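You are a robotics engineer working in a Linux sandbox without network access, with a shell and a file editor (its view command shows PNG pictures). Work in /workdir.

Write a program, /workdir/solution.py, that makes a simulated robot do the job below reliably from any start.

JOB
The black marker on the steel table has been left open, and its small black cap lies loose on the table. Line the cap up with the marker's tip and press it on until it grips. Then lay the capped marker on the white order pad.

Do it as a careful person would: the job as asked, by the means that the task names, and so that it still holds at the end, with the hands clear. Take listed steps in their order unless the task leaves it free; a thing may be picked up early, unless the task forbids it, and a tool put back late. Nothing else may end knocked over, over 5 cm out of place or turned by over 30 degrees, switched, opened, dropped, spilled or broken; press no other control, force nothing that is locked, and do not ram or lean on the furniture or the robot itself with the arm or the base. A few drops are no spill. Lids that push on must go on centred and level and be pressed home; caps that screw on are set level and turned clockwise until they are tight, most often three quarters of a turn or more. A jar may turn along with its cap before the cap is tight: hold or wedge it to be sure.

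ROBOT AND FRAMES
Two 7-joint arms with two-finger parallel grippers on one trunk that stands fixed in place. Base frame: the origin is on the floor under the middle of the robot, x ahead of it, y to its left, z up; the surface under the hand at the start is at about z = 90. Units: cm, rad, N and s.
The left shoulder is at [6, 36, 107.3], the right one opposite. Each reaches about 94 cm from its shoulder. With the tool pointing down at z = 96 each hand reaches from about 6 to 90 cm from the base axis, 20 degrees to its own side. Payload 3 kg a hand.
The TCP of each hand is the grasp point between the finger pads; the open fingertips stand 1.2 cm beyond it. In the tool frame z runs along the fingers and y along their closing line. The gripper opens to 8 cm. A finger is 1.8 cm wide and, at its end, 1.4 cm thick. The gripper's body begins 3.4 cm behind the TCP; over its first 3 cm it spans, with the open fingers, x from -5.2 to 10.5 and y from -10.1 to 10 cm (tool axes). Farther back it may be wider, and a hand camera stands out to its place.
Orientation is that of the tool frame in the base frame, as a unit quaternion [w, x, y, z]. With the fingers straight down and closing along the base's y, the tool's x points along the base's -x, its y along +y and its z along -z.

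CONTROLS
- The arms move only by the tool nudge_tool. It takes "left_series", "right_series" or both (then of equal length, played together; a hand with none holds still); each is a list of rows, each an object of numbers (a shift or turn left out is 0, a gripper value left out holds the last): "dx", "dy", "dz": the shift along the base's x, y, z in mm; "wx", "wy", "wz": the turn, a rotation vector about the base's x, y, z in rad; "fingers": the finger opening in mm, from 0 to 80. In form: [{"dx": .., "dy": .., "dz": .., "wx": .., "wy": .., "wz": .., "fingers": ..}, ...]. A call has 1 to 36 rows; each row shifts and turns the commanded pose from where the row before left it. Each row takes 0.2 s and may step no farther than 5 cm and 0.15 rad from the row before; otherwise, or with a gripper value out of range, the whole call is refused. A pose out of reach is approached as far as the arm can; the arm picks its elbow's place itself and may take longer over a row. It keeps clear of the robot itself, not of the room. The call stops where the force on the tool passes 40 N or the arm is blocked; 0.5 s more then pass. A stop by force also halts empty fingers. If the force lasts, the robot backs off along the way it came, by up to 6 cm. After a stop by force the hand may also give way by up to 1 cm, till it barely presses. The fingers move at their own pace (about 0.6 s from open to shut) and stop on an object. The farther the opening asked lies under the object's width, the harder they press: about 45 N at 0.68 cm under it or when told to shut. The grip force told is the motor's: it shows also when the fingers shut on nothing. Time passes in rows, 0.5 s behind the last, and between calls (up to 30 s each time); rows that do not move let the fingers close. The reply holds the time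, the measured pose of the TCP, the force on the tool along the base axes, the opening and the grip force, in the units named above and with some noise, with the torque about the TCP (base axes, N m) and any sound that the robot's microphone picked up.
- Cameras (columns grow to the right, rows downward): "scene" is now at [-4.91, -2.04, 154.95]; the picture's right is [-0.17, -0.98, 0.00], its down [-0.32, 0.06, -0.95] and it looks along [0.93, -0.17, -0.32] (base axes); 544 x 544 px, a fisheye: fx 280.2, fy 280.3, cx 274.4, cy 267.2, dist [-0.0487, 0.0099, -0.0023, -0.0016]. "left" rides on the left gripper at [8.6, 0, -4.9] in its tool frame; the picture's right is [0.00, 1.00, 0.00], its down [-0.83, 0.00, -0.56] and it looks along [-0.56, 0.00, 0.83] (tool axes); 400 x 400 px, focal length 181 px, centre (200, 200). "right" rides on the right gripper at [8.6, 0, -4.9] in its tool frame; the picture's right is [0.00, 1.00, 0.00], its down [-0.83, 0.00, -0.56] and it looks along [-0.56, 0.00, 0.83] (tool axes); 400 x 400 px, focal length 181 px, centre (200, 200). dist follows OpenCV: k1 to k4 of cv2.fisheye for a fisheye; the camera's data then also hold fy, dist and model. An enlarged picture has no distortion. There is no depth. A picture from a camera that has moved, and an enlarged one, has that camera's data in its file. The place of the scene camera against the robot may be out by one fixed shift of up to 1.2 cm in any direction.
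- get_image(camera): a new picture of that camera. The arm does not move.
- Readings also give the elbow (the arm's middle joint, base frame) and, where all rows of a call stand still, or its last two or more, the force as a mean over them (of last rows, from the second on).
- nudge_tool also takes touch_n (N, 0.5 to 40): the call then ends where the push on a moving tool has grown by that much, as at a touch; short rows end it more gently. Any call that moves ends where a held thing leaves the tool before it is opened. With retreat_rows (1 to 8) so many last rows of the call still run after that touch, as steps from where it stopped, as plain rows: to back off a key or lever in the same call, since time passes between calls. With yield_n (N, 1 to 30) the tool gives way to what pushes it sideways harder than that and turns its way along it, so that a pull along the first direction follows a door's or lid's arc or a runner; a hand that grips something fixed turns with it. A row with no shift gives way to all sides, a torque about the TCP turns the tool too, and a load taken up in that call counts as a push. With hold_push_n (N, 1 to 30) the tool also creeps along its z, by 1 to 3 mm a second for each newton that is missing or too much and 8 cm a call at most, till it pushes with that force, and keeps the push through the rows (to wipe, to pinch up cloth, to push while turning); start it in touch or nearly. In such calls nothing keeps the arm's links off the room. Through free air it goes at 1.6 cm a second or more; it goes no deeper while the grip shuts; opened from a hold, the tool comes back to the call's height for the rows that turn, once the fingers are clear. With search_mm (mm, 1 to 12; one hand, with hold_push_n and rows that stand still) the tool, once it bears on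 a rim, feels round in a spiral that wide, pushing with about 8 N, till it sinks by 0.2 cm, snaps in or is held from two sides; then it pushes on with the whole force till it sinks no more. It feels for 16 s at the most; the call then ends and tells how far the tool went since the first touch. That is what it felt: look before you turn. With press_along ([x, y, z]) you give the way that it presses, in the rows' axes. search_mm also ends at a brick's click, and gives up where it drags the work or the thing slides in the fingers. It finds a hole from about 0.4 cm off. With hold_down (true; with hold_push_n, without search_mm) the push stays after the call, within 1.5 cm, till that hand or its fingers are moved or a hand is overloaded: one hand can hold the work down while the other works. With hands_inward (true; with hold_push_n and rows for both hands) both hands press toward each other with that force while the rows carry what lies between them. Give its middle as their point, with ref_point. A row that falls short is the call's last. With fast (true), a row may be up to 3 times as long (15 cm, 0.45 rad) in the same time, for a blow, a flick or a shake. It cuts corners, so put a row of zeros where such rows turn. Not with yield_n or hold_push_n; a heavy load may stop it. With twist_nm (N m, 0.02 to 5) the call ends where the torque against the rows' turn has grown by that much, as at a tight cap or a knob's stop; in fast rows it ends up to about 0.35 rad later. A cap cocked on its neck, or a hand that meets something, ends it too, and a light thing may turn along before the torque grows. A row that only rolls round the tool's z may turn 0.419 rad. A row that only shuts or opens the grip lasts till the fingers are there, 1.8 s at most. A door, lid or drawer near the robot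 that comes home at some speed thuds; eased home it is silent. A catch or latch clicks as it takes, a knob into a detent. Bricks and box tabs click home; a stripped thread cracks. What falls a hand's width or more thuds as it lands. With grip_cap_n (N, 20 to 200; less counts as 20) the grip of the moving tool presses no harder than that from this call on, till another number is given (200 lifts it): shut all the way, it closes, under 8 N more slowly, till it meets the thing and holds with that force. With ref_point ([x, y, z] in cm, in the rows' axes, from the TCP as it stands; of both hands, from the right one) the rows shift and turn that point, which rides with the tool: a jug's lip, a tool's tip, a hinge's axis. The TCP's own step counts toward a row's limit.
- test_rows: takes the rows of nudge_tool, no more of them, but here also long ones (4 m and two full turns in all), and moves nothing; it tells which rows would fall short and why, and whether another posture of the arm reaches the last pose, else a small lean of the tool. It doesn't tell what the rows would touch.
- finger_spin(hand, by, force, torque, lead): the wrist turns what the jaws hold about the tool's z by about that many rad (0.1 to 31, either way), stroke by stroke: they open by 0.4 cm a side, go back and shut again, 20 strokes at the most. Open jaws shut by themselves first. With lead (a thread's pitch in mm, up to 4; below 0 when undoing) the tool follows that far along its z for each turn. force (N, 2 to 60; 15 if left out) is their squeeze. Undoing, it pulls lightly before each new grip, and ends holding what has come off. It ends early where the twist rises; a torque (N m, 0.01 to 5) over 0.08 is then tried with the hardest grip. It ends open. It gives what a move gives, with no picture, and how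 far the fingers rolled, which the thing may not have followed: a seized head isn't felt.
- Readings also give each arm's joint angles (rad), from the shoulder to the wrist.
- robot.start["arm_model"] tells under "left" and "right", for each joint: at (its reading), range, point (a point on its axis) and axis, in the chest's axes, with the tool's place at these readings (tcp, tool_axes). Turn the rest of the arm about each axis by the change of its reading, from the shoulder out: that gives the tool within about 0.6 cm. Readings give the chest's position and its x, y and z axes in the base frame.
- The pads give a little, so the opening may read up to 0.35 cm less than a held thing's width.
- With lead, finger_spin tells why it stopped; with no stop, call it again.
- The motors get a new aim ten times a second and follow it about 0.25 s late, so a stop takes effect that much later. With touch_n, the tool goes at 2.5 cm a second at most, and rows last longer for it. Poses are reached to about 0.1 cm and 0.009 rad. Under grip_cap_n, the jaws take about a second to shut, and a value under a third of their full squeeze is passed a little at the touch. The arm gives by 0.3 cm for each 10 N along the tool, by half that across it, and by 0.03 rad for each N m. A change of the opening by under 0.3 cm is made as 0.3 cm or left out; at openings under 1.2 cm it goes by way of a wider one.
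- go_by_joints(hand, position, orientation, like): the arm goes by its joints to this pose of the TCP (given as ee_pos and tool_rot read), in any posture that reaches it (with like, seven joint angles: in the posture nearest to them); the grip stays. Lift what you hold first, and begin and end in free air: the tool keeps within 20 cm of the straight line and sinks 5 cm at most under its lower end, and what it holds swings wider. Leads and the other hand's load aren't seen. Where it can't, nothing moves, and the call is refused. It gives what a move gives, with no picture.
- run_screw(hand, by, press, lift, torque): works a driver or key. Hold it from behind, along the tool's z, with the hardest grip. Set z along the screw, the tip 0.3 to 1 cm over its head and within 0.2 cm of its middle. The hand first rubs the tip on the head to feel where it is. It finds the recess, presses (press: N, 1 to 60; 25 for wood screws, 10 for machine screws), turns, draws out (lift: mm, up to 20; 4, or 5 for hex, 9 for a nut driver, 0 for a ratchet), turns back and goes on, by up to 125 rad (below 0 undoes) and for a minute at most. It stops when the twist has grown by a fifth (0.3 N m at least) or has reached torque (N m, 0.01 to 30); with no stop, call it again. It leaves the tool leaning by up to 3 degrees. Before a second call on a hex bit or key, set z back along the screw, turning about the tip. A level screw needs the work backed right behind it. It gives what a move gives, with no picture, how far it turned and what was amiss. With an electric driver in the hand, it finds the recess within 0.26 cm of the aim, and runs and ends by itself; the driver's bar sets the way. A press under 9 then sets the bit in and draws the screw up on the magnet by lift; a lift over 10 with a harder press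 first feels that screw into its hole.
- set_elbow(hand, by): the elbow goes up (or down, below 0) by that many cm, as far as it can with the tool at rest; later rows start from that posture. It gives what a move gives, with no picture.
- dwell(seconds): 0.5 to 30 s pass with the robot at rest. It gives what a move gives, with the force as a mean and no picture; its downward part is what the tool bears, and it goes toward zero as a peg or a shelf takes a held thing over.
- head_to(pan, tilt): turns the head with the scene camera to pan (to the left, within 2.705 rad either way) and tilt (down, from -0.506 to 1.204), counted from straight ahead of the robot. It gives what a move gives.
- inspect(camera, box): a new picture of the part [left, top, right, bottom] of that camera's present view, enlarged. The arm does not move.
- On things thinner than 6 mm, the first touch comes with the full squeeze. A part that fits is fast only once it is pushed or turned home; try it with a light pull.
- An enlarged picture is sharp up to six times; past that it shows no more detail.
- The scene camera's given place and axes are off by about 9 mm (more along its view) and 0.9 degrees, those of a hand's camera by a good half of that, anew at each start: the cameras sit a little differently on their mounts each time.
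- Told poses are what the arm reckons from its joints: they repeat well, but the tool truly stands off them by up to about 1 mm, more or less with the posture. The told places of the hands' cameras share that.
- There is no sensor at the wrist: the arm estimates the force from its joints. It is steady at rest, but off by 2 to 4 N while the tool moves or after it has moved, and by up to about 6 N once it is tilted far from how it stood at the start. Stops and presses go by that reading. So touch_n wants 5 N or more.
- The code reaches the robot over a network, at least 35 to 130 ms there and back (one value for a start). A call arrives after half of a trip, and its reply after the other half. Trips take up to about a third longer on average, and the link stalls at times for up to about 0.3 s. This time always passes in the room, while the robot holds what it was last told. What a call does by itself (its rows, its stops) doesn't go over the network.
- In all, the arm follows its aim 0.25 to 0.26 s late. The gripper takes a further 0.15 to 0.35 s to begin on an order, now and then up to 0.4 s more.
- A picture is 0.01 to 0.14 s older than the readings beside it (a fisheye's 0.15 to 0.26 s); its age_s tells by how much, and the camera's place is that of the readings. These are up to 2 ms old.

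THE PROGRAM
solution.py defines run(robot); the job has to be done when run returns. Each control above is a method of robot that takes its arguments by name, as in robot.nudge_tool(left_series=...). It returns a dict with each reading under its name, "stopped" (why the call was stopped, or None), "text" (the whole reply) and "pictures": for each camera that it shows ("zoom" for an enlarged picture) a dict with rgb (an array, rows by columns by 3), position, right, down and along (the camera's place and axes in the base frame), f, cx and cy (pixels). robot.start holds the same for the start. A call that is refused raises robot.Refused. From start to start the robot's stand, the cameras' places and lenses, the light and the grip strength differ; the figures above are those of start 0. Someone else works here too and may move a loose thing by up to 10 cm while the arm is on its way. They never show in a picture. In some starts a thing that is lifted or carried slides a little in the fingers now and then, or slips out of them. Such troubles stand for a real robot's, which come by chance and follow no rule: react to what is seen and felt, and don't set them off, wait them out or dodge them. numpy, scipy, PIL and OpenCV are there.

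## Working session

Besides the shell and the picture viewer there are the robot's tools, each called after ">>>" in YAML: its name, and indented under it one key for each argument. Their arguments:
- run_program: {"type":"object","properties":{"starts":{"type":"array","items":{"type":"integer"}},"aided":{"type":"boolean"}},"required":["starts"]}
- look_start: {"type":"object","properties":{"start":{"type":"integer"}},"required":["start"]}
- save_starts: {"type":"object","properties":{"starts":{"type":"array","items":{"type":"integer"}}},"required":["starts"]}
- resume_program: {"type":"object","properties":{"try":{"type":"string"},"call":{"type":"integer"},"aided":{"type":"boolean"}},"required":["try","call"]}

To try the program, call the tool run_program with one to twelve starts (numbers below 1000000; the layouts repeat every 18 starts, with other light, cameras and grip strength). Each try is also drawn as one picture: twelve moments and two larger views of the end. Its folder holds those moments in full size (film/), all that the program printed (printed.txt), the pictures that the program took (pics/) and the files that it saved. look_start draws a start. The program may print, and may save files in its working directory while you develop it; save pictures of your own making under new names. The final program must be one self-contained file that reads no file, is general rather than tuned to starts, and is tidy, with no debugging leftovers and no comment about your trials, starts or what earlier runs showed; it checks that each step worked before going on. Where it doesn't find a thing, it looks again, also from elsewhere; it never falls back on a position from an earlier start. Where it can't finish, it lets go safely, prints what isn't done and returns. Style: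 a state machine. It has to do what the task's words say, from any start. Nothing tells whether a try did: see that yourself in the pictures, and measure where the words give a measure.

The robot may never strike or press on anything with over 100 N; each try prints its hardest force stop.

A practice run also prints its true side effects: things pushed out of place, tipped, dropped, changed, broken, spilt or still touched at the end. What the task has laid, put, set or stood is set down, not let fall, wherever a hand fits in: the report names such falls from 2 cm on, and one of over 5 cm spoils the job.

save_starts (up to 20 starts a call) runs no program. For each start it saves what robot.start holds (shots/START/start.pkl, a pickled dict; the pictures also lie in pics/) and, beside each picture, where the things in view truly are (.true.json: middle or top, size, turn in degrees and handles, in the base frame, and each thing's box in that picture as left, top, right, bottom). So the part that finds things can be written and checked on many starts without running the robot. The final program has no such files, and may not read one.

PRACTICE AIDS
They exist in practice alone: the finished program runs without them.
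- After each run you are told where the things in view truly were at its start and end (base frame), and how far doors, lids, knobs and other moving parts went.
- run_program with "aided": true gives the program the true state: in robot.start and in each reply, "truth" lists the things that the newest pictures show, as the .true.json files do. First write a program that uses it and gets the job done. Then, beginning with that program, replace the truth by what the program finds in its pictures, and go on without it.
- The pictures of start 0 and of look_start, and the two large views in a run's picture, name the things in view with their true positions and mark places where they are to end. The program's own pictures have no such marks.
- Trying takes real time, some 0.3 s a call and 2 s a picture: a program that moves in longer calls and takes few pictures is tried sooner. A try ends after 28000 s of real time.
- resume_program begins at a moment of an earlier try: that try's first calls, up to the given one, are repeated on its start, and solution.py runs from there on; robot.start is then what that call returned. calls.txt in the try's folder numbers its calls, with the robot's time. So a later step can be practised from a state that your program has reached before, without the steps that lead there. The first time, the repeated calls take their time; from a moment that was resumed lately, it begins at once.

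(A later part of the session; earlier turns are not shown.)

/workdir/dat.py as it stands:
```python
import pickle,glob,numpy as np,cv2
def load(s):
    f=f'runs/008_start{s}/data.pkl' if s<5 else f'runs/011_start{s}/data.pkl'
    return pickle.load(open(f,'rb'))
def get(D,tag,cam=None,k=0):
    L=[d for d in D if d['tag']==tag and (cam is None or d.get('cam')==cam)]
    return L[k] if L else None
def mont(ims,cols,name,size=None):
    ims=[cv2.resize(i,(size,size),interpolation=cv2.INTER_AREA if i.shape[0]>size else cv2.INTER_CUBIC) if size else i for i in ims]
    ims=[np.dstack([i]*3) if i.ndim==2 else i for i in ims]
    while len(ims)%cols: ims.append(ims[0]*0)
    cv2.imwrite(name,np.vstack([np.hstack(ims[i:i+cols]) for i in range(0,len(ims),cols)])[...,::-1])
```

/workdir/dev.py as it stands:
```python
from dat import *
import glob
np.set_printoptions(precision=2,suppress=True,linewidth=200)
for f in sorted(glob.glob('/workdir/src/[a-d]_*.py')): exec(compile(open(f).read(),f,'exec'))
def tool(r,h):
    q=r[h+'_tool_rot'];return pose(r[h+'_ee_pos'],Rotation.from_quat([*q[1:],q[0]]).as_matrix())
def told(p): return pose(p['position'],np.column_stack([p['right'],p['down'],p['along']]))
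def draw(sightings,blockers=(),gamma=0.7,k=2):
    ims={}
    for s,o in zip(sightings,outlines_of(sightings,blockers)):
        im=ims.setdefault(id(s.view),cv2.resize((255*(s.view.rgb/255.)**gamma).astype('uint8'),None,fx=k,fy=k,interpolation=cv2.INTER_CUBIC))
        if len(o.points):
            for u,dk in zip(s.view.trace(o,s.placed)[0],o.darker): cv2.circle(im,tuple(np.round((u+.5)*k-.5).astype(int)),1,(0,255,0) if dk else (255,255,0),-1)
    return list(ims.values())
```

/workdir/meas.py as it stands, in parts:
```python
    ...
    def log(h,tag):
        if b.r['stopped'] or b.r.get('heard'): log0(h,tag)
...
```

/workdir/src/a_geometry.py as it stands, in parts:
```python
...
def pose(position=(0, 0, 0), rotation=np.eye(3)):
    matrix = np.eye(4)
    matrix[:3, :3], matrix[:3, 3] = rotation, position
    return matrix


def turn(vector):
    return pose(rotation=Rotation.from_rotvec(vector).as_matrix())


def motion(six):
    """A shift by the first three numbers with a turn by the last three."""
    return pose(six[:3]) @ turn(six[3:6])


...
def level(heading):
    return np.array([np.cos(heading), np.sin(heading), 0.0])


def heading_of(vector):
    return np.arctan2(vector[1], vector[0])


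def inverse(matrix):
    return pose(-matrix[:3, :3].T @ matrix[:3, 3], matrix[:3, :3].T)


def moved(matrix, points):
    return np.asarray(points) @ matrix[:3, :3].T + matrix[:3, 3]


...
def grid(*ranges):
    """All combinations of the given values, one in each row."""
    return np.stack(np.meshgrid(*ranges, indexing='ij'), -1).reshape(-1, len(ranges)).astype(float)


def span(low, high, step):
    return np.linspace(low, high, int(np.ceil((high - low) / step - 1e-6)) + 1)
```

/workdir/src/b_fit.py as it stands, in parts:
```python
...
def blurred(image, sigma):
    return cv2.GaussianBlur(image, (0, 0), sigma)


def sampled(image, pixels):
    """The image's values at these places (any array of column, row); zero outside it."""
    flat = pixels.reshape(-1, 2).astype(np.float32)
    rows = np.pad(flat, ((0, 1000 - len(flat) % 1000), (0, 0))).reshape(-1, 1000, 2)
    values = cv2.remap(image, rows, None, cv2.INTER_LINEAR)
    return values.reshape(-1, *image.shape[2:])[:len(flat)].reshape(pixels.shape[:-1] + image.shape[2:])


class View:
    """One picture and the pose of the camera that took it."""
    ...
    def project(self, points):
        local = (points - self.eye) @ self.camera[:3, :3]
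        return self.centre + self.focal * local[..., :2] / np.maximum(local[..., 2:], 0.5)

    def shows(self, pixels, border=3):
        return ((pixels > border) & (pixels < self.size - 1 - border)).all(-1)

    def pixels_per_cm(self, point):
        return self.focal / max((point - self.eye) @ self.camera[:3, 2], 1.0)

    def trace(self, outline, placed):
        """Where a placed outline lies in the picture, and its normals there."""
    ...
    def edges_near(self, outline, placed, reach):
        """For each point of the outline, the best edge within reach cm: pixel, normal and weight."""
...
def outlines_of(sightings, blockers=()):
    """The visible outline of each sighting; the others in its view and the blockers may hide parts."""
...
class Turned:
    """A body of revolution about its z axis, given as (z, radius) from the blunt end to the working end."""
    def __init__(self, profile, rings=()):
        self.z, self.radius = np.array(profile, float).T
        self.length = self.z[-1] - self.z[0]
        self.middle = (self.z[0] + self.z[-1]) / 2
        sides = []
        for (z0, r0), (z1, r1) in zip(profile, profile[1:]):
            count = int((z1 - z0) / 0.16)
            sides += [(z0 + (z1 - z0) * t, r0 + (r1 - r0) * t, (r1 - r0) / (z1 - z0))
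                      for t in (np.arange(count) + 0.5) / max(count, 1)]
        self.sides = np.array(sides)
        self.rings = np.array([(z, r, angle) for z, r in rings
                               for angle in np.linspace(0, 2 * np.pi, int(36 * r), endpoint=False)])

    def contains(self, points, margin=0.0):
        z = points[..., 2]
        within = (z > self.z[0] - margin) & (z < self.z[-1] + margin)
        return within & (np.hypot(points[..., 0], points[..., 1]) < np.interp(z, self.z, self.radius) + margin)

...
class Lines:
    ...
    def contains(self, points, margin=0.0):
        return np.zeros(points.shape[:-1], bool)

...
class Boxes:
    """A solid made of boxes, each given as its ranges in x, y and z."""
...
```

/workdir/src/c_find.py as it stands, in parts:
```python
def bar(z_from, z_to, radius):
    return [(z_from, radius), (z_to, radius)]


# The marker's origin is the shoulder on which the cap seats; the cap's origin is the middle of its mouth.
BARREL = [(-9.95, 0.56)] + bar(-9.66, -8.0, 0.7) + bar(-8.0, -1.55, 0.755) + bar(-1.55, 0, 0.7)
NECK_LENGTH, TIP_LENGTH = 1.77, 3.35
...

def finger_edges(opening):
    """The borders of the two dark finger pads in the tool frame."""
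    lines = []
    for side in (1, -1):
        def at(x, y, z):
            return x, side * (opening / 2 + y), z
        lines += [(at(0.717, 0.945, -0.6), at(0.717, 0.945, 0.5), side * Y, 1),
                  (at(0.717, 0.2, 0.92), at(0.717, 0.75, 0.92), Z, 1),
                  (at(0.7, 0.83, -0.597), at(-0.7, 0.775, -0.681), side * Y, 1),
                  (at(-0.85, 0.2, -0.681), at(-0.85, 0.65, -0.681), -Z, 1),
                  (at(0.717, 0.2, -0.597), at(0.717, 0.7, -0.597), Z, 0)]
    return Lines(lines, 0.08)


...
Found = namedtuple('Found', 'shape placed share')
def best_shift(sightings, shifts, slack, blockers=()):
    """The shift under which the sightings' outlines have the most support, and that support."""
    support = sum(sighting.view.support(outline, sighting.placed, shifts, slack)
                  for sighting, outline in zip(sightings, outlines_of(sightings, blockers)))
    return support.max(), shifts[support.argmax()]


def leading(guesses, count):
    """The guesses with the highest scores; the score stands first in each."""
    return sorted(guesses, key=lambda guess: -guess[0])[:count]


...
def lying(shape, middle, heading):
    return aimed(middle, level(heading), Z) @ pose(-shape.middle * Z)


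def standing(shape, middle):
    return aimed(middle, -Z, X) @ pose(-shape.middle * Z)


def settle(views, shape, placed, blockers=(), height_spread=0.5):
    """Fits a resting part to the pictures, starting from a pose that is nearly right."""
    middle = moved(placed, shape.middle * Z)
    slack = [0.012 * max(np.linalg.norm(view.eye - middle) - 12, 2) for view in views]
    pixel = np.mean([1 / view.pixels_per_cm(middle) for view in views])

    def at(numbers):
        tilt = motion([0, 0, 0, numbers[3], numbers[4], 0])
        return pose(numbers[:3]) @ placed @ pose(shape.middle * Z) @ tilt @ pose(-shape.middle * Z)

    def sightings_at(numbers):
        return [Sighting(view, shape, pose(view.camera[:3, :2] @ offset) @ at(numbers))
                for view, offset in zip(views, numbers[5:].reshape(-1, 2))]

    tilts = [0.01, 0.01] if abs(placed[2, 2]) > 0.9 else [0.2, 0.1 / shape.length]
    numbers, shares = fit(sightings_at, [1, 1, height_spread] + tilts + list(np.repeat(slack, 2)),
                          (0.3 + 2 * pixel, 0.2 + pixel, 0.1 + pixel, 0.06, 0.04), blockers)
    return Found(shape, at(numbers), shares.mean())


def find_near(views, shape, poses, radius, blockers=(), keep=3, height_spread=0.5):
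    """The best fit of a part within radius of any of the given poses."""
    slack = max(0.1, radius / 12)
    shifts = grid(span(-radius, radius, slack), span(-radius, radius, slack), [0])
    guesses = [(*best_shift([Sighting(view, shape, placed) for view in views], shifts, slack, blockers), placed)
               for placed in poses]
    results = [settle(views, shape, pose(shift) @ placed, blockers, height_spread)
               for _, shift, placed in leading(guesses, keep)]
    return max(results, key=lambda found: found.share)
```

```bash
cd /workdir; python - <<'E'
s=open('src/c_find.py').read()
a=s.index('BARREL = ');b=s.index('def finger_edges')
s=s[:a]+'''BARREL = [(-10.08, 0.57)] + bar(-9.78, -8.1, 0.72) + bar(-8.1, -1.57, 0.748) + bar(-1.57, 0, 0.72)
BARREL_RINGS = [BARREL[0], (-8.1, 0.748), (-1.57, 0.748)]
NECK_LENGTH, TIP_LENGTH = 1.8, 3.4
NIB = [(NECK_LENGTH, 0.32), (2.6, 0.18), (3.2, 0.165), (TIP_LENGTH, 0.04)]
MARKER = Turned(BARREL + bar(0, NECK_LENGTH, 0.555) + NIB, BARREL_RINGS + [(0, 0.72), (NECK_LENGTH, 0.555)])
CAP = Turned([(-4.35, 0.59)] + bar(-3.95, 0, 0.81), [(-4.35, 0.59), (0, 0.81), (0, 0.6)])
CAPPED = Turned(BARREL + bar(0, 3.95, 0.81) + [(4.35, 0.59)], BARREL_RINGS + [(0, 0.81), (4.35, 0.59)])


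'''+s[b:]
a=s.index('def find_near')
s=s[:a]+'''def find_near(views, shape, poses, radius, blockers=(), height_spread=0.5):
    """The best fit of a resting part within radius of any of the given poses."""
    def shifted(placed, shifts, slack):
        support, shift = best_shift([Sighting(view, shape, placed) for view in views], shifts, slack, blockers)
        return support, pose(shift) @ placed

    slack = max(0.1, radius / 12)
    around = grid(span(-radius, radius, slack), span(-radius, radius, slack), [0])
    results = []
    for _, placed in leading([shifted(placed, around, slack) for placed in poses], 2):
        results.append(settle(views, shape, placed, blockers, height_spread))
        placed = results[-1].placed
        lengthwise = span(-3, 3, 0.04)[:, None] * placed[:3, 2] * [1, 1, 0]
        results.append(settle(views, shape, shifted(placed, lengthwise, 0.04)[1], blockers, height_spread))
    return max(results, key=lambda found: found.share)


class Plan:
    """A grid of cells on the table, seen from above."""

    def __init__(self, low, high, step):
        self.step = step
        self.xs, self.ys = np.arange(low[0], high[0], step), np.arange(low[1], high[1], step)
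        self.shape = len(self.xs), len(self.ys)

    def points(self, height):
        return grid(self.xs, self.ys, [height]).reshape(*self.shape, 3)

    def picture(self, view, height):
        """The view laid flat on the plane at this height, and where it shows that plane."""
        pixels = view.project(self.points(height))
        sigma = 0.35 * self.step * view.pixels_per_cm(view.eye + view.camera[:3, 2] * (view.eye[2] - height))
        return sampled(blurred(view.rgb, max(sigma, 0.3)), pixels), view.shows(pixels)

    def strip_mean(self, image, heading, length, width):
        reach = int(np.hypot(length, width) / 2 / self.step) + 1
        offsets = grid(*[np.arange(-reach, reach + 1) * self.step] * 2, [0]) @ turn(heading * Z)[:3, :2]
        kernel = np.clip((np.array([length, width]) / 2 - np.abs(offsets)) / self.step + 0.5, 0, 1).prod(1)
        return cv2.filter2D(image, -1, (kernel / kernel.sum()).reshape(2 * reach + 1, -1))

    def beside(self, image, offset):
        return ndimage.shift(image, -np.round(offset[:2] / self.step), order=0, mode='nearest')

    def peaks(self, score, apart, count):
        """The cells of the highest local maxima."""
        is_peak = (score == ndimage.maximum_filter(score, int(2 * apart / self.step) + 1)) & (score > 0)
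        return [tuple(cell) for cell in sorted(np.argwhere(is_peak), key=lambda c: -score[tuple(c)])[:count]]


def dark_bars(views, plan, height, length, count):
    """Middles and headings of the most distinct dark bars of about this length at this height."""
    headings = np.arange(24) * np.pi / 24
    scores = np.zeros((len(views), len(headings), *plan.shape), np.float32)
    for view, score in zip(views, scores):
        rgb, shown = plan.picture(view, height)
        light = np.log(rgb.max(2) + 10)
        for k, heading in enumerate(headings):
            inside = plan.strip_mean(light, heading, 0.8 * length, 1.0)
            offsets = [1.8 * level(heading + np.pi / 2)] + [(length + 1) * level(heading)] * (length < 6)
            around = np.min([plan.beside(inside, side * offset) for offset in offsets for side in (1, -1)], axis=0)
            score[k] = np.sqrt(np.clip(around - inside, 0, 0.8)) * shown
    return [(plan.points(height)[cell], headings[scores.sum(0)[:, cell[0], cell[1]].argmax()])
            for cell in plan.peaks(scores.max(1).sum(0), length / 4 + 1, count)]


def middle_of(found):
    return moved(found.placed, found.shape.middle * Z)


def find_marker(views, plan, table, shapes, blockers=()):
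    """The marker lying anywhere in the plan, as the best fitting of the shapes; None if it isn't seen."""
    results = [find_near(views, shape, [lying(shape, middle, heading + flip + offset) for offset in (-0.06, 0, 0.06)],
                         2.0, blockers)
               for middle, heading in dark_bars(views, plan, table + 0.9, MARKER.length, 3)
               for shape in shapes for flip in (0, np.pi)]
    return max((found for found in results if found.share > 0.6), key=lambda found: found.share, default=None)


def find_cap(views, plan, table, marker, blockers=()):
    """The cap standing or lying anywhere in the plan, apart from the marker; None if it isn't seen."""
    blockers = list(blockers) + ([(marker.shape, marker.placed)] if marker else [])
    results = [find_near(views, CAP, [standing(CAP, middle)], 1.5, blockers)
               for middle, _ in dark_bars(views, plan, table + 2.3, CAP.length, 5)]
    results += [find_near(views, CAP, [lying(CAP, middle, heading + flip + offset) for offset in (-0.25, 0, 0.25)],
                          1.2, blockers)
                for middle, heading in dark_bars(views, plan, table + 1.0, CAP.length, 4) for flip in (0, np.pi)]
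    if marker:
        results = [found for found in results
                   if not marker.shape.contains(moved(inverse(marker.placed), middle_of(found)), 0.5)]
    return max((found for found in results if found.share > 0.6), key=lambda found: found.share, default=None)


'''
open('src/c_find.py','w').write(s)
E
cat > t_find.py <<'E'
from dev import *
import time
CAL=pickle.load(open('cal.pkl','rb'))
plan=Plan((40,-45),(95,45),0.3)
_fn=find_near;ALL=[]
def find_near(*a,**k):
    f=_fn(*a,**k);ALL.append(f);return f
for s in range(1,17):
    D=load(s)
    for k in (0,-1):
        ds=[get(D,'survey',h,k) for h in ('left','right')]
        if k and ds[0] is get(D,'survey','left'): continue
        V=[View(d['pic'],tool(d['r'],d['cam'])@CAL[s,d['cam']]) for d in ds];t0=time.time()
        tr=ds[1]['truth'];ALL.clear()
        m=find_marker(V,plan,90,[MARKER]);t1=time.time();sm=np.sort([f.share for f in ALL])[::-1][:4];ALL.clear()
        c=find_cap(V,plan,90,m);sc=np.sort([f.share for f in ALL])[::-1][:5]
        print(s,k,m and (middle_of(m)-tr['marker']['centre'],round(np.degrees(heading_of(m.placed[:3,2]))),tr['marker']['yaw']),sm,'|',c and (middle_of(c)-ds[0]['truth'].get('marker cap',{'centre':0})['centre'],c.placed[2,2].round(2)),sc,round(t1-t0,1),round(time.time()-t1,1))
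E
python t_find.py | sed 's/array//g;s/np.float64//g'
```

```text
Traceback (most recent call last):
  File "/workdir/t_find.py", line 15, in <module>
    m=find_marker(V,plan,90,[MARKER]);t1=time.time();sm=np.sort([f.share for f in ALL])[::-1][:4];ALL.clear()
  File "/workdir/src/c_find.py", line 166, in find_marker
    for middle, heading in dark_bars(views, plan, table + 0.9, MARKER.length, 3)
                           ~~~~~~~~~^^^^^^^^^^^^^^^^^^^^^^^^^^^^^^^^^^^^^^^^^^^^
  File "/workdir/src/c_find.py", line 151, in dark_bars
    offsets = [1.8 * level(heading + np.pi / 2)] + [(length + 1) * level(heading)] * (length < 6)
                                                   ~~~~~~~~~~~~~~~~~~~~~~~~~~~~~~~~^~~~~~~~~~~~~~
TypeError: can't multiply sequence by non-int of type 'numpy.bool'
```

```bash
cd /workdir; sed -i 's/self.length = self.z\[-1\] - self.z\[0\]/self.length = float(self.z[-1] - self.z[0])/' src/b_fit.py; python t_find.py | sed 's/array//g;s/np.float64//g'
```

```text
1 0 None [] | (([ 0.44, -0.07, -0.35]), (-1.0)) [] 1.6 1.8
2 0 None [] | (([ 0.47, -0.02, -0.53]), (-1.0)) [] 1.5 1.7
3 0 (([-0.42,  0.34,  0.71]), 12, -78.0) [] | (([ 0.29, -0.04, -0.28]), (-1.0)) [] 1.6 1.8
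4 0 (([0.08, 0.21, 0.4 ]), 13, -78.0) [] | (([ 0.35,  0.09, -0.05]), (-1.0)) [] 1.6 1.7
5 0 (([ 0.12, -0.02,  0.09]), 12, -78.0) [] | (([-0.01, -0.09,  0.16]), (-1.0)) [] 1.3 1.7
6 0 (([1.35, 0.36, 0.27]), 12, -78.0) [] | None [] 1.7 1.6
7 0 (([0.2 , 0.19, 0.4 ]), 12, -78.0) [] | (([0.25, 0.11, 0.07]), (-1.0)) [] 1.5 1.9
8 0 (([ 0.35, -0.1 ,  0.23]), 12, -78.0) [] | (([ 0.22, -0.13,  0.18]), (-1.0)) [] 1.7 1.9
9 0 (([-16.26,  10.32,  -0.24]), -90, -78.0) [] | (([ 8.28, -3.47, -1.32]), (-0.0)) [] 1.8 2.0
9 -1 None [] | (([ 14.32, -29.32, -33.18]), (-0.0)) [] 1.7 2.0
10 0 (([-0.03,  0.28,  0.22]), 13, -78.0) [] | (([ 0.06,  0.14, -0.13]), (-1.0)) [] 1.7 1.8
11 0 (([-0.03,  0.15,  0.36]), 12, -78.0) [] | (([-0.07,  0.03,  0.18]), (-1.0)) [] 1.6 2.0
12 0 (([ 0.14,  0.14, -0.03]), 12, -78.0) [] | (([ 0.12,  0.07, -0.12]), (-1.0)) [] 1.6 1.7
13 0 (([ 0.18, -0.02, -0.14]), 12, -78.0) [] | (([ 0.07, -0.06,  0.12]), (-1.0)) [] 1.7 2.0
13 -1 None [] | None [] 1.6 1.8
14 0 (([0.29, 0.19, 0.25]), 12, -78.0) [] | (([0.15, 0.09, 0.28]), (-1.0)) [] 1.6 1.9
14 -1 (([-0.02,  0.12,  0.59]), 5, 95.0) [] | (([ 0.14, -0.01, -0.09]), (-1.0)) [] 1.5 1.8
15 0 (([0.2 , 0.14, 0.32]), 12, -78.0) [] | (([ 0.11, -0.02,  0.15]), (-1.0)) [] 1.4 1.6
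16 0 (([0.11, 0.18, 0.24]), 12, -78.0) [] | (([-0.02,  0.06,  0.25]), (-1.0)) [] 1.4 1.8
```

```bash
cd /workdir; cat > t_dbg.py <<'E'
from dev import *
import dev
CAL=pickle.load(open('cal.pkl','rb'))
plan=Plan((40,-45),(95,45),0.3)
_fn=dev.find_near;ALL=[]
def hook(*a,**k):
    f=_fn(*a,**k);ALL.append(f);return f
dev.find_near=hook
ims=[]
for s,k in ((1,0),(6,0),(9,0),(13,-1)):
    D=load(s)
    ds=[get(D,'survey',h,k) for h in ('left','right')]
    V=[View(d['pic'],tool(d['r'],d['cam'])@CAL[s,d['cam']]) for d in ds];ALL.clear()
    m=find_marker(V,plan,90,[MARKER]);c=find_cap(V,plan,90,m)
    print(s,ds[1]['truth']['marker']['centre'],[(middle_of(f).round(1).tolist(),round(float(f.share),2)) for f in ALL])
    for v in V:
        im=v.rgb.astype('uint8').copy()
        for j,f in enumerate(ALL):
            o=outlines_of([Sighting(v,f.shape,f.placed)])[0]
            if len(o.points):
                for u in v.trace(o,f.placed)[0].astype(int): im[u[1],u[0]]=(0,255,0) if j<6 else (255,255,0)
        ims.append(im)
mont(ims,4,'/tmp/a.png')
E
python t_dbg.py
```

```text
1 [74.3, -9.5, 90.7] [([66.7, -6.0, 91.1], 0.45), ([67.1, -6.1, 90.7], 0.37), ([80.6, 8.7, 91.2], 0.49), ([77.3, 7.2, 90.7], 0.52), ([51.8, -0.8, 90.5], 0.32), ([52.4, -0.3, 90.9], 0.34), ([67.5, -6.1, 91.8], 0.97), ([47.1, -2.1, 91.9], 0.5), ([79.5, 7.9, 92.2], 0.61), ([74.3, -16.5, 91.9], 0.42), ([49.5, 28.1, 92.0], 0.28), ([68.9, -5.4, 90.0], 0.65), ([68.1, -6.9, 90.7], 0.63), ([70.0, -10.3, 90.9], 0.77), ([70.2, -10.1, 90.5], 0.66), ([69.3, -9.9, 91.1], 0.65), ([69.8, -10.3, 91.2], 0.76), ([50.9, -0.8, 91.0], 0.45), ([49.6, 0.4, 91.1], 0.49)]
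6 [69.3, -14.5, 90.7] [([74.3, 10.9, 93.0], 0.52), ([75.1, 12.1, 91.1], 0.45), ([70.6, -14.1, 91.0], 0.63), ([72.9, -13.9, 90.7], 0.46), ([53.2, 1.0, 90.1], 0.48), ([53.2, 3.0, 89.0], 0.54), ([71.8, -14.0, 92.2], 0.77), ([75.5, 11.9, 92.3], 0.31), ([78.4, 6.4, 92.4], 0.38), ([53.3, -25.0, 92.1], 0.26), ([53.3, -24.9, 92.2], 0.33), ([72.3, -14.0, 90.6], 0.76), ([72.1, -13.9, 90.6], 0.83), ([53.4, -24.0, 89.8], 0.33), ([53.0, -24.6, 91.0], 0.27), ([53.7, -25.0, 89.5], 0.19), ([53.0, -24.5, 91.1], 0.27), ([53.0, -23.9, 90.5], 0.23), ([53.0, -23.8, 90.8], 0.25)]
9 [69.3, -14.5, 90.7] [([53.0, -4.9, 91.1], 0.52), ([53.0, -4.2, 90.5], 0.6), ([74.9, 10.7, 91.6], 0.31), ([75.2, 10.9, 91.4], 0.44), ([71.6, -14.3, 90.0], 0.56), ([72.9, -14.1, 90.6], 0.47), ([72.5, -14.2, 92.2], 0.56), ([82.2, 5.1, 91.6], 0.58), ([75.5, 11.6, 92.4], 0.34), ([53.0, -3.9, 92.1], 0.46), ([53.0, -3.2, 92.1], 0.48), ([73.3, -13.4, 90.8], 0.62), ([70.4, -14.5, 90.8], 0.84), ([53.0, -2.2, 91.3], 0.62), ([53.0, -3.6, 91.0], 0.86), ([53.0, -2.2, 91.3], 0.62), ([53.0, -6.2, 90.3], 0.73), ([53.0, -1.9, 91.0], 0.64), ([53.0, -6.2, 90.3], 0.73)]
13 [75.1, -12.8, 90.8] [([61.4, -22.1, 91.1], 0.39), ([61.2, -21.7, 91.2], 0.36), ([48.8, -22.6, 91.0], 0.35), ([48.4, -23.1, 90.4], 0.37), ([57.3, -5.7, 90.9], 0.35), ([56.6, -4.9, 91.5], 0.31), ([61.0, -19.6, 92.0], 0.4), ([60.9, -19.7, 91.9], 0.39), ([61.0, -19.6, 92.0], 0.4), ([66.0, -15.9, 92.1], 0.25), ([52.8, -18.5, 92.3], 0.36), ([60.0, -22.3, 91.1], 0.48), ([61.5, -20.2, 91.2], 0.52), ([66.8, -16.8, 91.0], 0.37), ([64.3, -18.4, 91.0], 0.43), ([57.2, -27.9, 91.2], 0.44), ([56.5, -25.5, 91.6], 0.46), ([55.0, -23.9, 90.7], 0.48), ([55.7, -22.5, 90.8], 0.57)]
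```

View /tmp/a.png

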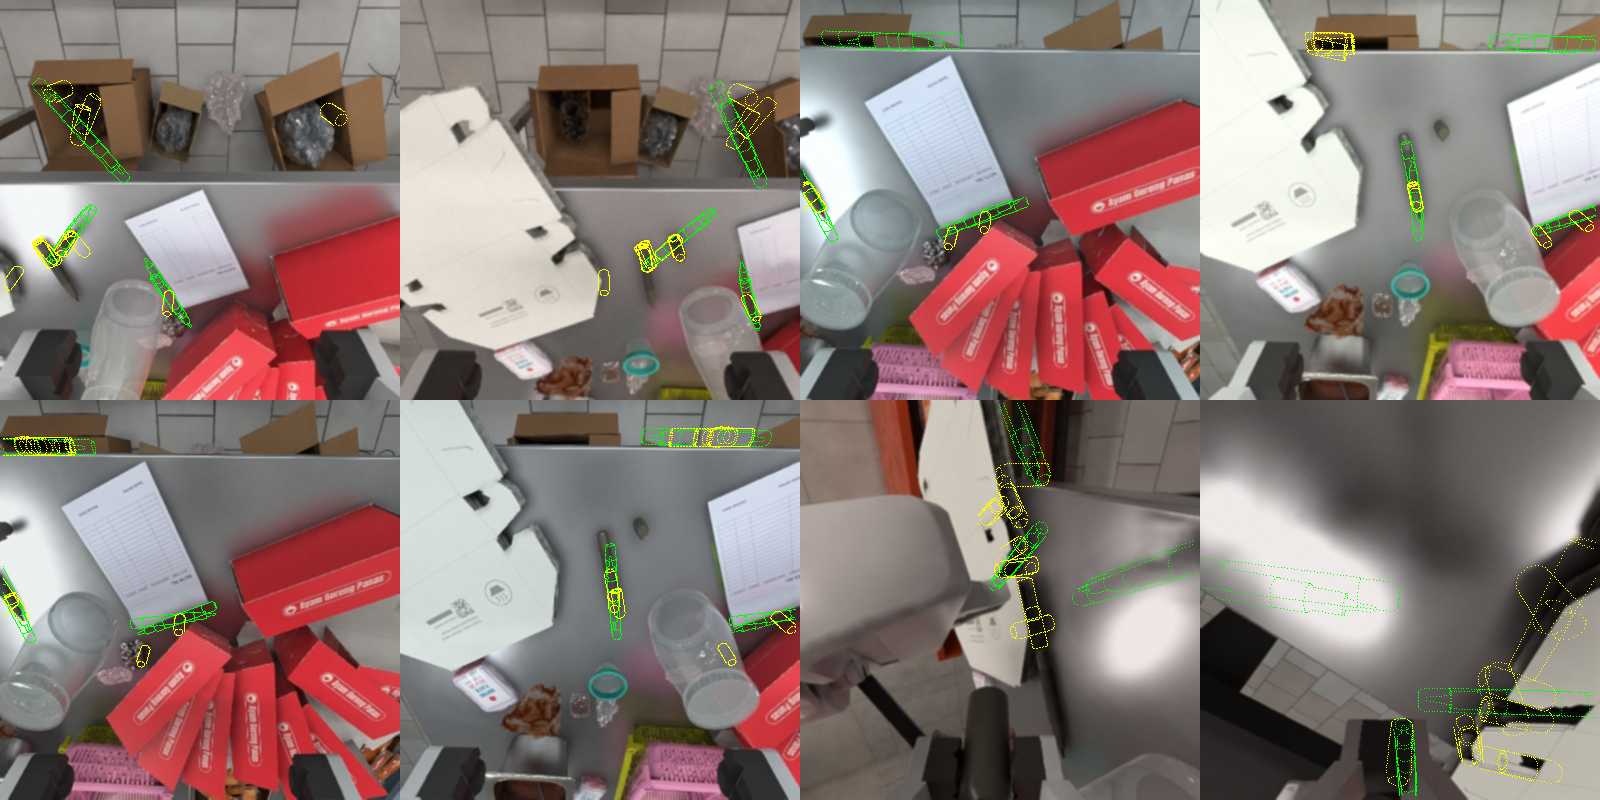

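```bash
cd /workdir; python - <<'E'
s=open('src/c_find.py').read()
a=s.index('def settle');b=s.index('def find_near')
s=s[:a]+'''def enclosure(sighting, blockers):
    """How completely the part stands out dark from the ground, all round; None if too little of it shows."""
    view, shape, placed = sighting
    outline = outlines_of([sighting], blockers)[0]
    outline = Outline(*(part[outline.darker != 0] for part in outline))
    if len(outline.points) < 1.3 * len(shape.sides):
        return None
    pixels, normals = view.trace(outline, placed)
    edges, _, weights = view.edges_near(outline, placed, 0.12)
    width = max(2.0, 0.07 * view.pixels_per_cm(placed[:3, 3]))
    step = sampled(view.grey, pixels + width * normals) - sampled(view.grey, pixels - width * normals)
    good = (weights > 0.2) & (np.linalg.norm(edges - pixels, axis=1) < 0.6 * width) & (step * outline.darker > 2)
    z = outline.points[:, 2]
    side = np.cross(outline.points, moved(inverse(placed), view.eye))[:, 2] > 0
    at_end = np.isclose(z, shape.z[0]) | np.isclose(z, shape.z[-1])
    stretch = np.where(at_end, -1 - (z > shape.middle), 2 * ((z - shape.z[0]) // 2.25) + side)
    worst = sorted(good[stretch == k].mean() for k in np.unique(stretch) if (stretch == k).sum() >= 4)[:3]
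    return (good.mean() + np.mean(worst)) / 2


def settle(views, shape, placed, blockers=(), height_spread=0.5):
    """Fits a resting part to the pictures, starting from a pose that is nearly right."""
    middle = moved(placed, shape.middle * Z)
    slack = [0.012 * max(np.linalg.norm(view.eye - middle) - 12, 2) for view in views]
    pixel = np.mean([1 / view.pixels_per_cm(middle) for view in views])

    def at(numbers):
        tilt = motion([0, 0, 0, numbers[3], numbers[4], 0])
        return pose(numbers[:3]) @ placed @ pose(shape.middle * Z) @ tilt @ pose(-shape.middle * Z)

    def sightings_at(numbers):
        return [Sighting(view, shape, pose(view.camera[:3, :2] @ offset) @ at(numbers))
                for view, offset in zip(views, numbers[5:].reshape(-1, 2))]

    tilts = [0.01, 0.01] if abs(placed[2, 2]) > 0.9 else [0.2, 0.1 / shape.length]
    numbers, _ = fit(sightings_at, [1, 1, height_spread] + tilts + list(np.repeat(slack, 2)),
                     (0.3 + 2 * pixel, 0.2 + pixel, 0.1 + pixel, 0.06, 0.04), blockers)
    shares = [share for share in (enclosure(s, blockers) for s in sightings_at(numbers)) if share is not None]
    return Found(shape, at(numbers), sum(shares) / max(len(shares), (len(shares) + len(views)) / 2 - 0.4, 1))


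'''+s[b:]
a=s.index('def dark_bars');b=s.index('def middle_of')
s=s[:a]+'''def dark_bars(views, plan, height, length, count):
    """Middles and headings of the most distinct dark bars of about this length at this height."""
    headings = np.arange(24) * np.pi / 24
    scores = np.zeros((len(views), len(headings), *plan.shape), np.float32)
    for view, score in zip(views, scores):
        rgb, shown = plan.picture(view, height)
        light = np.log(rgb.max(2) + 10)
        for k, heading in enumerate(headings):
            along, across = level(heading), level(heading + np.pi / 2)
            piece = plan.strip_mean(light, heading, length / 4, 0.9)
            inside = np.where(shown, piece, np.inf)
            contrast = np.minimum(plan.beside(piece, 1.7 * across), plan.beside(piece, -1.7 * across)) - inside
            pieces = [plan.beside(contrast, t * length * along) for t in (-0.27, 0, 0.27)]
            ends = [plan.beside(piece, side * (0.8 * length + 0.5) * along) - inside for side in (1, -1)]
            score[k] = np.sqrt(np.clip(np.min(pieces + (ends if length < 6 else []), axis=0), 0, 0.6))
    return [(plan.points(height)[cell], headings[scores.sum(0)[:, cell[0], cell[1]].argmax()])
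            for cell in plan.peaks(blurred(scores.max(1).sum(0), 1), length / 6 + 1, count)]


'''+s[b:]
open('src/c_find.py','w').write(s)
s=open('t_find.py').read()
s=s.replace("_fn=find_near;ALL=[]\ndef find_near(*a,**k):\n    f=_fn(*a,**k);ALL.append(f);return f\n","import dev\n_fn=dev.find_near;ALL=[]\ndef hook(*a,**k):\n    f=_fn(*a,**k);ALL.append(f);return f\ndev.find_near=hook\n")
s=s.replace("if k and ds[0] is get(D,'survey','left'): continue","if k and (s==13 or ds[0] is get(D,'survey','left')): continue")
open('t_find.py','w').write(s)
E
python t_find.py | sed 's/array//g;s/np.float64//g'
```

```text
1 0 None [0.57 0.49 0.28 0.26] | (([ 0.44, -0.07, -0.35]), (-1.0)) [0.91 0.72 0.67 0.67 0.6 ] 1.5 1.2
2 0 None [0.58 0.26 0.22 0.22] | (([ 0.39, -0.01, -0.33]), (-1.0)) [0.86 0.73 0.56 0.5  0.49] 1.3 1.3
3 0 (([-0.45,  0.34,  0.72]), 12, -78.0) [0.72 0.27 0.26 0.25] | None [0.78 0.76 0.49 0.47 0.47] 1.3 1.2
4 0 (([0.12, 0.19, 0.33]), 13, -78.0) [0.81 0.59 0.3  0.28] | (([ 0.34,  0.09, -0.05]), (-1.0)) [1.   0.97 0.91 0.81 0.78] 1.2 1.3
5 0 (([ 0.13, -0.  ,  0.09]), 12, -78.0) [0.89 0.53 0.34 0.23] | (([-0.02, -0.09,  0.16]), (-1.0)) [0.96 0.96 0.85 0.75 0.71] 1.2 1.2
6 0 None [0.38 0.34 0.29 0.25] | (([31.23, 46.22, -1.88]), (0.02)) [0.71 0.68 0.64 0.61 0.57] 1.1 1.1
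7 0 (([0.19, 0.18, 0.37]), 12, -78.0) [0.9  0.55 0.25 0.24] | (([0.25, 0.11, 0.07]), (-1.0)) [1.   0.91 0.89 0.87 0.69] 1.3 1.3
8 0 (([ 0.35, -0.11,  0.21]), 12, -78.0) [0.91 0.55 0.29 0.24] | (([ 0.22, -0.13,  0.18]), (-1.0)) [1.   1.   0.88 0.85 0.7 ] 1.2 1.2
9 0 None [0.28 0.24 0.24 0.21] | (([31.59, 45.95, -2.22]), (0.03)) [0.69 0.68 0.61 0.6  0.57] 1.2 1.2
9 -1 None [0.29 0.25 0.23 0.23] | (([ 30.96,  20.97, -33.96]), (0.02)) [0.79 0.74 0.66 0.58 0.54] 1.1 1.1
10 0 (([-0.07,  0.28,  0.28]), 12, -78.0) [0.84 0.54 0.36 0.3 ] | (([ 0.06,  0.14, -0.13]), (-1.0)) [0.98 0.96 0.91 0.78 0.75] 1.2 1.2
11 0 (([-0.03,  0.14,  0.41]), 12, -78.0) [0.88 0.62 0.4  0.38] | (([-0.06,  0.03,  0.17]), (-1.0)) [1.   0.91 0.85 0.79 0.67] 1.2 1.3
12 0 (([ 0.13,  0.14, -0.02]), 12, -78.0) [0.9  0.57 0.31 0.31] | (([ 0.12,  0.07, -0.12]), (-1.0)) [1.   1.   0.91 0.83 0.75] 1.2 1.3
13 0 (([ 0.18, -0.02, -0.14]), 12, -78.0) [0.9  0.48 0.27 0.23] | (([ 0.07, -0.06,  0.12]), (-1.0)) [0.87 0.85 0.77 0.72 0.71] 1.3 1.3
14 0 (([0.29, 0.19, 0.25]), 12, -78.0) [0.89 0.54 0.37 0.34] | (([0.14, 0.09, 0.25]), (-1.0)) [0.98 0.97 0.92 0.84 0.71] 1.3 1.4
14 -1 (([-0.02,  0.13,  0.59]), 5, 95.0) [0.73 0.51 0.33 0.33] | (([ 0.14, -0.  , -0.09]), (-1.0)) [0.86 0.83 0.8  0.78 0.72] 1.3 1.3
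15 0 (([0.19, 0.15, 0.31]), 12, -78.0) [0.87 0.52 0.25 0.23] | (([ 0.11, -0.03,  0.14]), (-1.0)) [0.96 0.96 0.83 0.71 0.71] 1.3 1.4
16 0 (([0.12, 0.18, 0.24]), 12, -78.0) [0.93 0.57 0.32 0.29] | (([-0.02,  0.07,  0.24]), (-1.0)) [1.   1.   0.98 0.94 0.86] 1.4 1.4
```

```bash
cd /workdir; cat > t_find2.py <<'E'
from dev import *
import time,dev
CAL=pickle.load(open('cal.pkl','rb'))
_fn=dev.find_near;ALL=[]
def hook(*a,**k):
    f=_fn(*a,**k);ALL.append(f);return f
dev.find_near=hook
def fingers(T,g): return (Boxes([[(-.9,.9),sorted((s*g/2,s*(g/2+1.4))),(-1,1)] for s in (1,-1)]+[[(-1,1),sorted((s*(g/2+.7),s*(g/2+2.7))),(-3.4,-.7)] for s in (1,-1)]),T)
for s in range(1,17):
    D=load(s);out=str(s)
    for tag,h in (('markfar','right'),('marknear','right'),('capnear','left')):
        d=get(D,tag,k=-1);T=tool(d['r'],h);V=[View(d['pic'],T@CAL[s,h])];bl=[fingers(T,4)]
        c=np.array(d['truth']['marker' if h=='right' else 'marker cap']['centre']);plan=Plan(c-12,c+12,.25);ALL.clear()
        f=find_marker(V,plan,90,[MARKER,CAPPED],bl) if h=='right' else find_cap(V,plan,90,None,bl)
        out+=f" | {f and middle_of(f)-c} "+' '.join(f"{x.share:.2f}{'C' if x.shape is CAPPED else 'S' if x.placed[2,2]<-.9 else ''}" for x in sorted(ALL,key=lambda x:-x.share)[:4])
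    print(out)
E
python t_find2.py
```

```text
1 | [ 0.13 -0.1   0.34] 0.89 0.47C 0.43 0.40C | [ 0.22 -0.03  0.12] 0.67 0.42C 0.41C 0.33 | [-0.05  0.03  0.03] 0.95S 0.49 0.44 0.41
2 | [ 0.05 -0.07  0.32] 0.64 0.47 0.44 0.44C | None 0.56 0.41 0.30 0.30C | [0.   0.05 0.03] 0.91S 0.57 0.54 0.43
3 | [0.15 0.07 0.13] 0.90 0.55 0.46C 0.38C | [ 0.29  0.05 -0.  ] 0.69 0.37C 0.35 0.31C | [-0.05  0.    0.01] 0.95S 0.63 0.58 0.55
4 | [0.05 0.12 0.16] 0.94 0.50 0.45C 0.40C | [0.26 0.12 0.07] 0.67 0.38 0.38 0.31C | [ 0.17 -0.02 -0.  ] 0.97S 0.57 0.53 0.48
5 | [0.24 0.07 0.13] 0.89 0.50 0.45C 0.38C | [ 0.3   0.09 -0.01] 0.60 0.41 0.35C 0.29C | [0.04 0.02 0.06] 0.93S 0.63 0.62 0.45
6 | [0.2  0.09 0.16] 0.91 0.49 0.44C 0.40C | [0.33 0.09 0.12] 0.70 0.41 0.39 0.33C | [ 0.08 -0.03  0.08] 0.98S 0.60 0.53S 0.51
7 | [0.02 0.08 0.19] 0.93 0.58 0.45C 0.39C | [0.17 0.06 0.11] 0.65 0.43 0.34C 0.31C | [ 0.19 -0.1   0.23] 0.93S 0.60 0.56 0.46
8 | [ 0.27 -0.01  0.07] 0.81 0.48C 0.46 0.36C | None 0.58 0.47C 0.42C 0.40 | [ 0.12 -0.03  0.04] 0.97S 0.66 0.66 0.40
9 | None 0.51C 0.50 0.46C 0.40 | None 0.44 0.41 0.39C 0.33C | [ 0.04 -0.04  0.1 ] 0.95S 0.68 0.63 0.56
10 | [0.15 0.16 0.1 ] 0.91 0.50 0.48C 0.39C | [0.24 0.15 0.11] 0.82 0.46 0.40C 0.36 | [0.06 0.01 0.02] 0.91S 0.61 0.61 0.56
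11 | [0.1  0.14 0.17] 0.91 0.55 0.51C 0.42 | [0.23 0.01 0.08] 0.68 0.51 0.35C 0.32C | [0.08 0.01 0.12] 0.95S 0.62 0.59 0.57
12 | [0.08 0.01 0.04] 0.92 0.55 0.53C 0.47C | [0.23 0.07 0.03] 0.68 0.40 0.33C 0.32C | [0.07 0.02 0.01] 0.95S 0.59 0.57 0.49
13 | [-0.26 -0.04 -0.05] 0.82 0.49 0.47 0.39 | [-0.09 -0.08  0.01] 0.81 0.48 0.44C 0.42C | [0.03 0.03 0.01] 0.95S 0.48 0.48 0.42
14 | None 0.51 0.46C 0.37 0.31 | None 0.58 0.40C 0.34C 0.33 | [ 0.11 -0.08  0.04] 0.96S 0.70 0.62 0.55
15 | [0.22 0.21 0.3 ] 0.91 0.53 0.46C 0.43C | [0.27 0.11 0.14] 0.79 0.47 0.43 0.37C | [-0.   -0.02  0.  ] 0.95S 0.60 0.60 0.58
16 | [0.2  0.24 0.05] 0.95 0.57 0.42C 0.41 | [0.25 0.14 0.03] 0.75 0.49 0.31C 0.31C | [ 0.08 -0.03 -0.02] 0.95S 0.69 0.68 0.52
```

```bash
cd /workdir; cat > t_dbg.py <<'E'
from dev import *
import dev
CAL=pickle.load(open('cal.pkl','rb'))
ims=[]
for s,tag in ((9,'markfar'),(9,'marknear'),(14,'markfar'),(14,'marknear'),(2,'marknear'),(5,'marknear')):
    d=get(load(s),tag,k=-1);T=tool(d['r'],'right');v=View(d['pic'],T@CAL[s,'right']);t=d['truth']['marker'];c=np.r_[t['centre'][:2],90.75];y=np.radians(t['yaw']%180-90)
    f=find_near([v],MARKER,[lying(MARKER,c,y)],1);print(f.share,middle_of(f)-c,v.noise)
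    o=outlines_of([Sighting(v,MARKER,f.placed)])[0];o=Outline(*(p[o.darker!=0] for p in o));px,nr=v.trace(o,f.placed);e,_,w=v.edges_near(o,f.placed,.12)
    width=max(2,.07*v.pixels_per_cm(f.placed[:3,3]));step=sampled(v.grey,px+width*nr)-sampled(v.grey,px-width*nr)
    lo=(px.mean(0)-[66,132]).astype(int).clip(0,[267,135]);im=cv2.resize(d['pic']['rgb'][lo[1]:lo[1]+265,lo[0]:lo[0]+133],None,fx=4,fy=4,interpolation=cv2.INTER_CUBIC);im=np.clip(im*1.5,0,255).astype('uint8')
    for u,ee,ww,st,dk,n in zip(px,e,w,step,o.darker,nr):
        col=(255,0,0) if ww<=.2 else (255,255,0) if np.linalg.norm(ee-u)>.6*width else (0,0,255) if st*dk<=2 else (0,255,0)
        cv2.circle(im,tuple(((u+n*dk*4-lo+.5)*4).astype(int)),2,col,-1)
    ims.append(cv2.resize(im,(266,530),interpolation=cv2.INTER_AREA) if 0 else im)
cv2.imwrite('/tmp/a.png',cv2.resize(np.hstack(ims),None,fx=.6,fy=.6,interpolation=cv2.INTER_AREA)[...,::-1])
E
python t_dbg.py
```

```text
0.49807871866695397 [0.22 0.02 0.12] 0.38939747
0.47473653188432197 [ 0.13 -0.04  0.08] 0.45656526
0.5082740788623141 [0.18 0.18 0.35] 0.8958136
0.5331959706959707 [0.1  0.09 0.25] 0.9404375
0.5713865526365527 [ 0.2  -0.04  0.18] 0.58263594
0.5880094367997595 [ 0.3   0.09 -0.06] 0.9342104
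```

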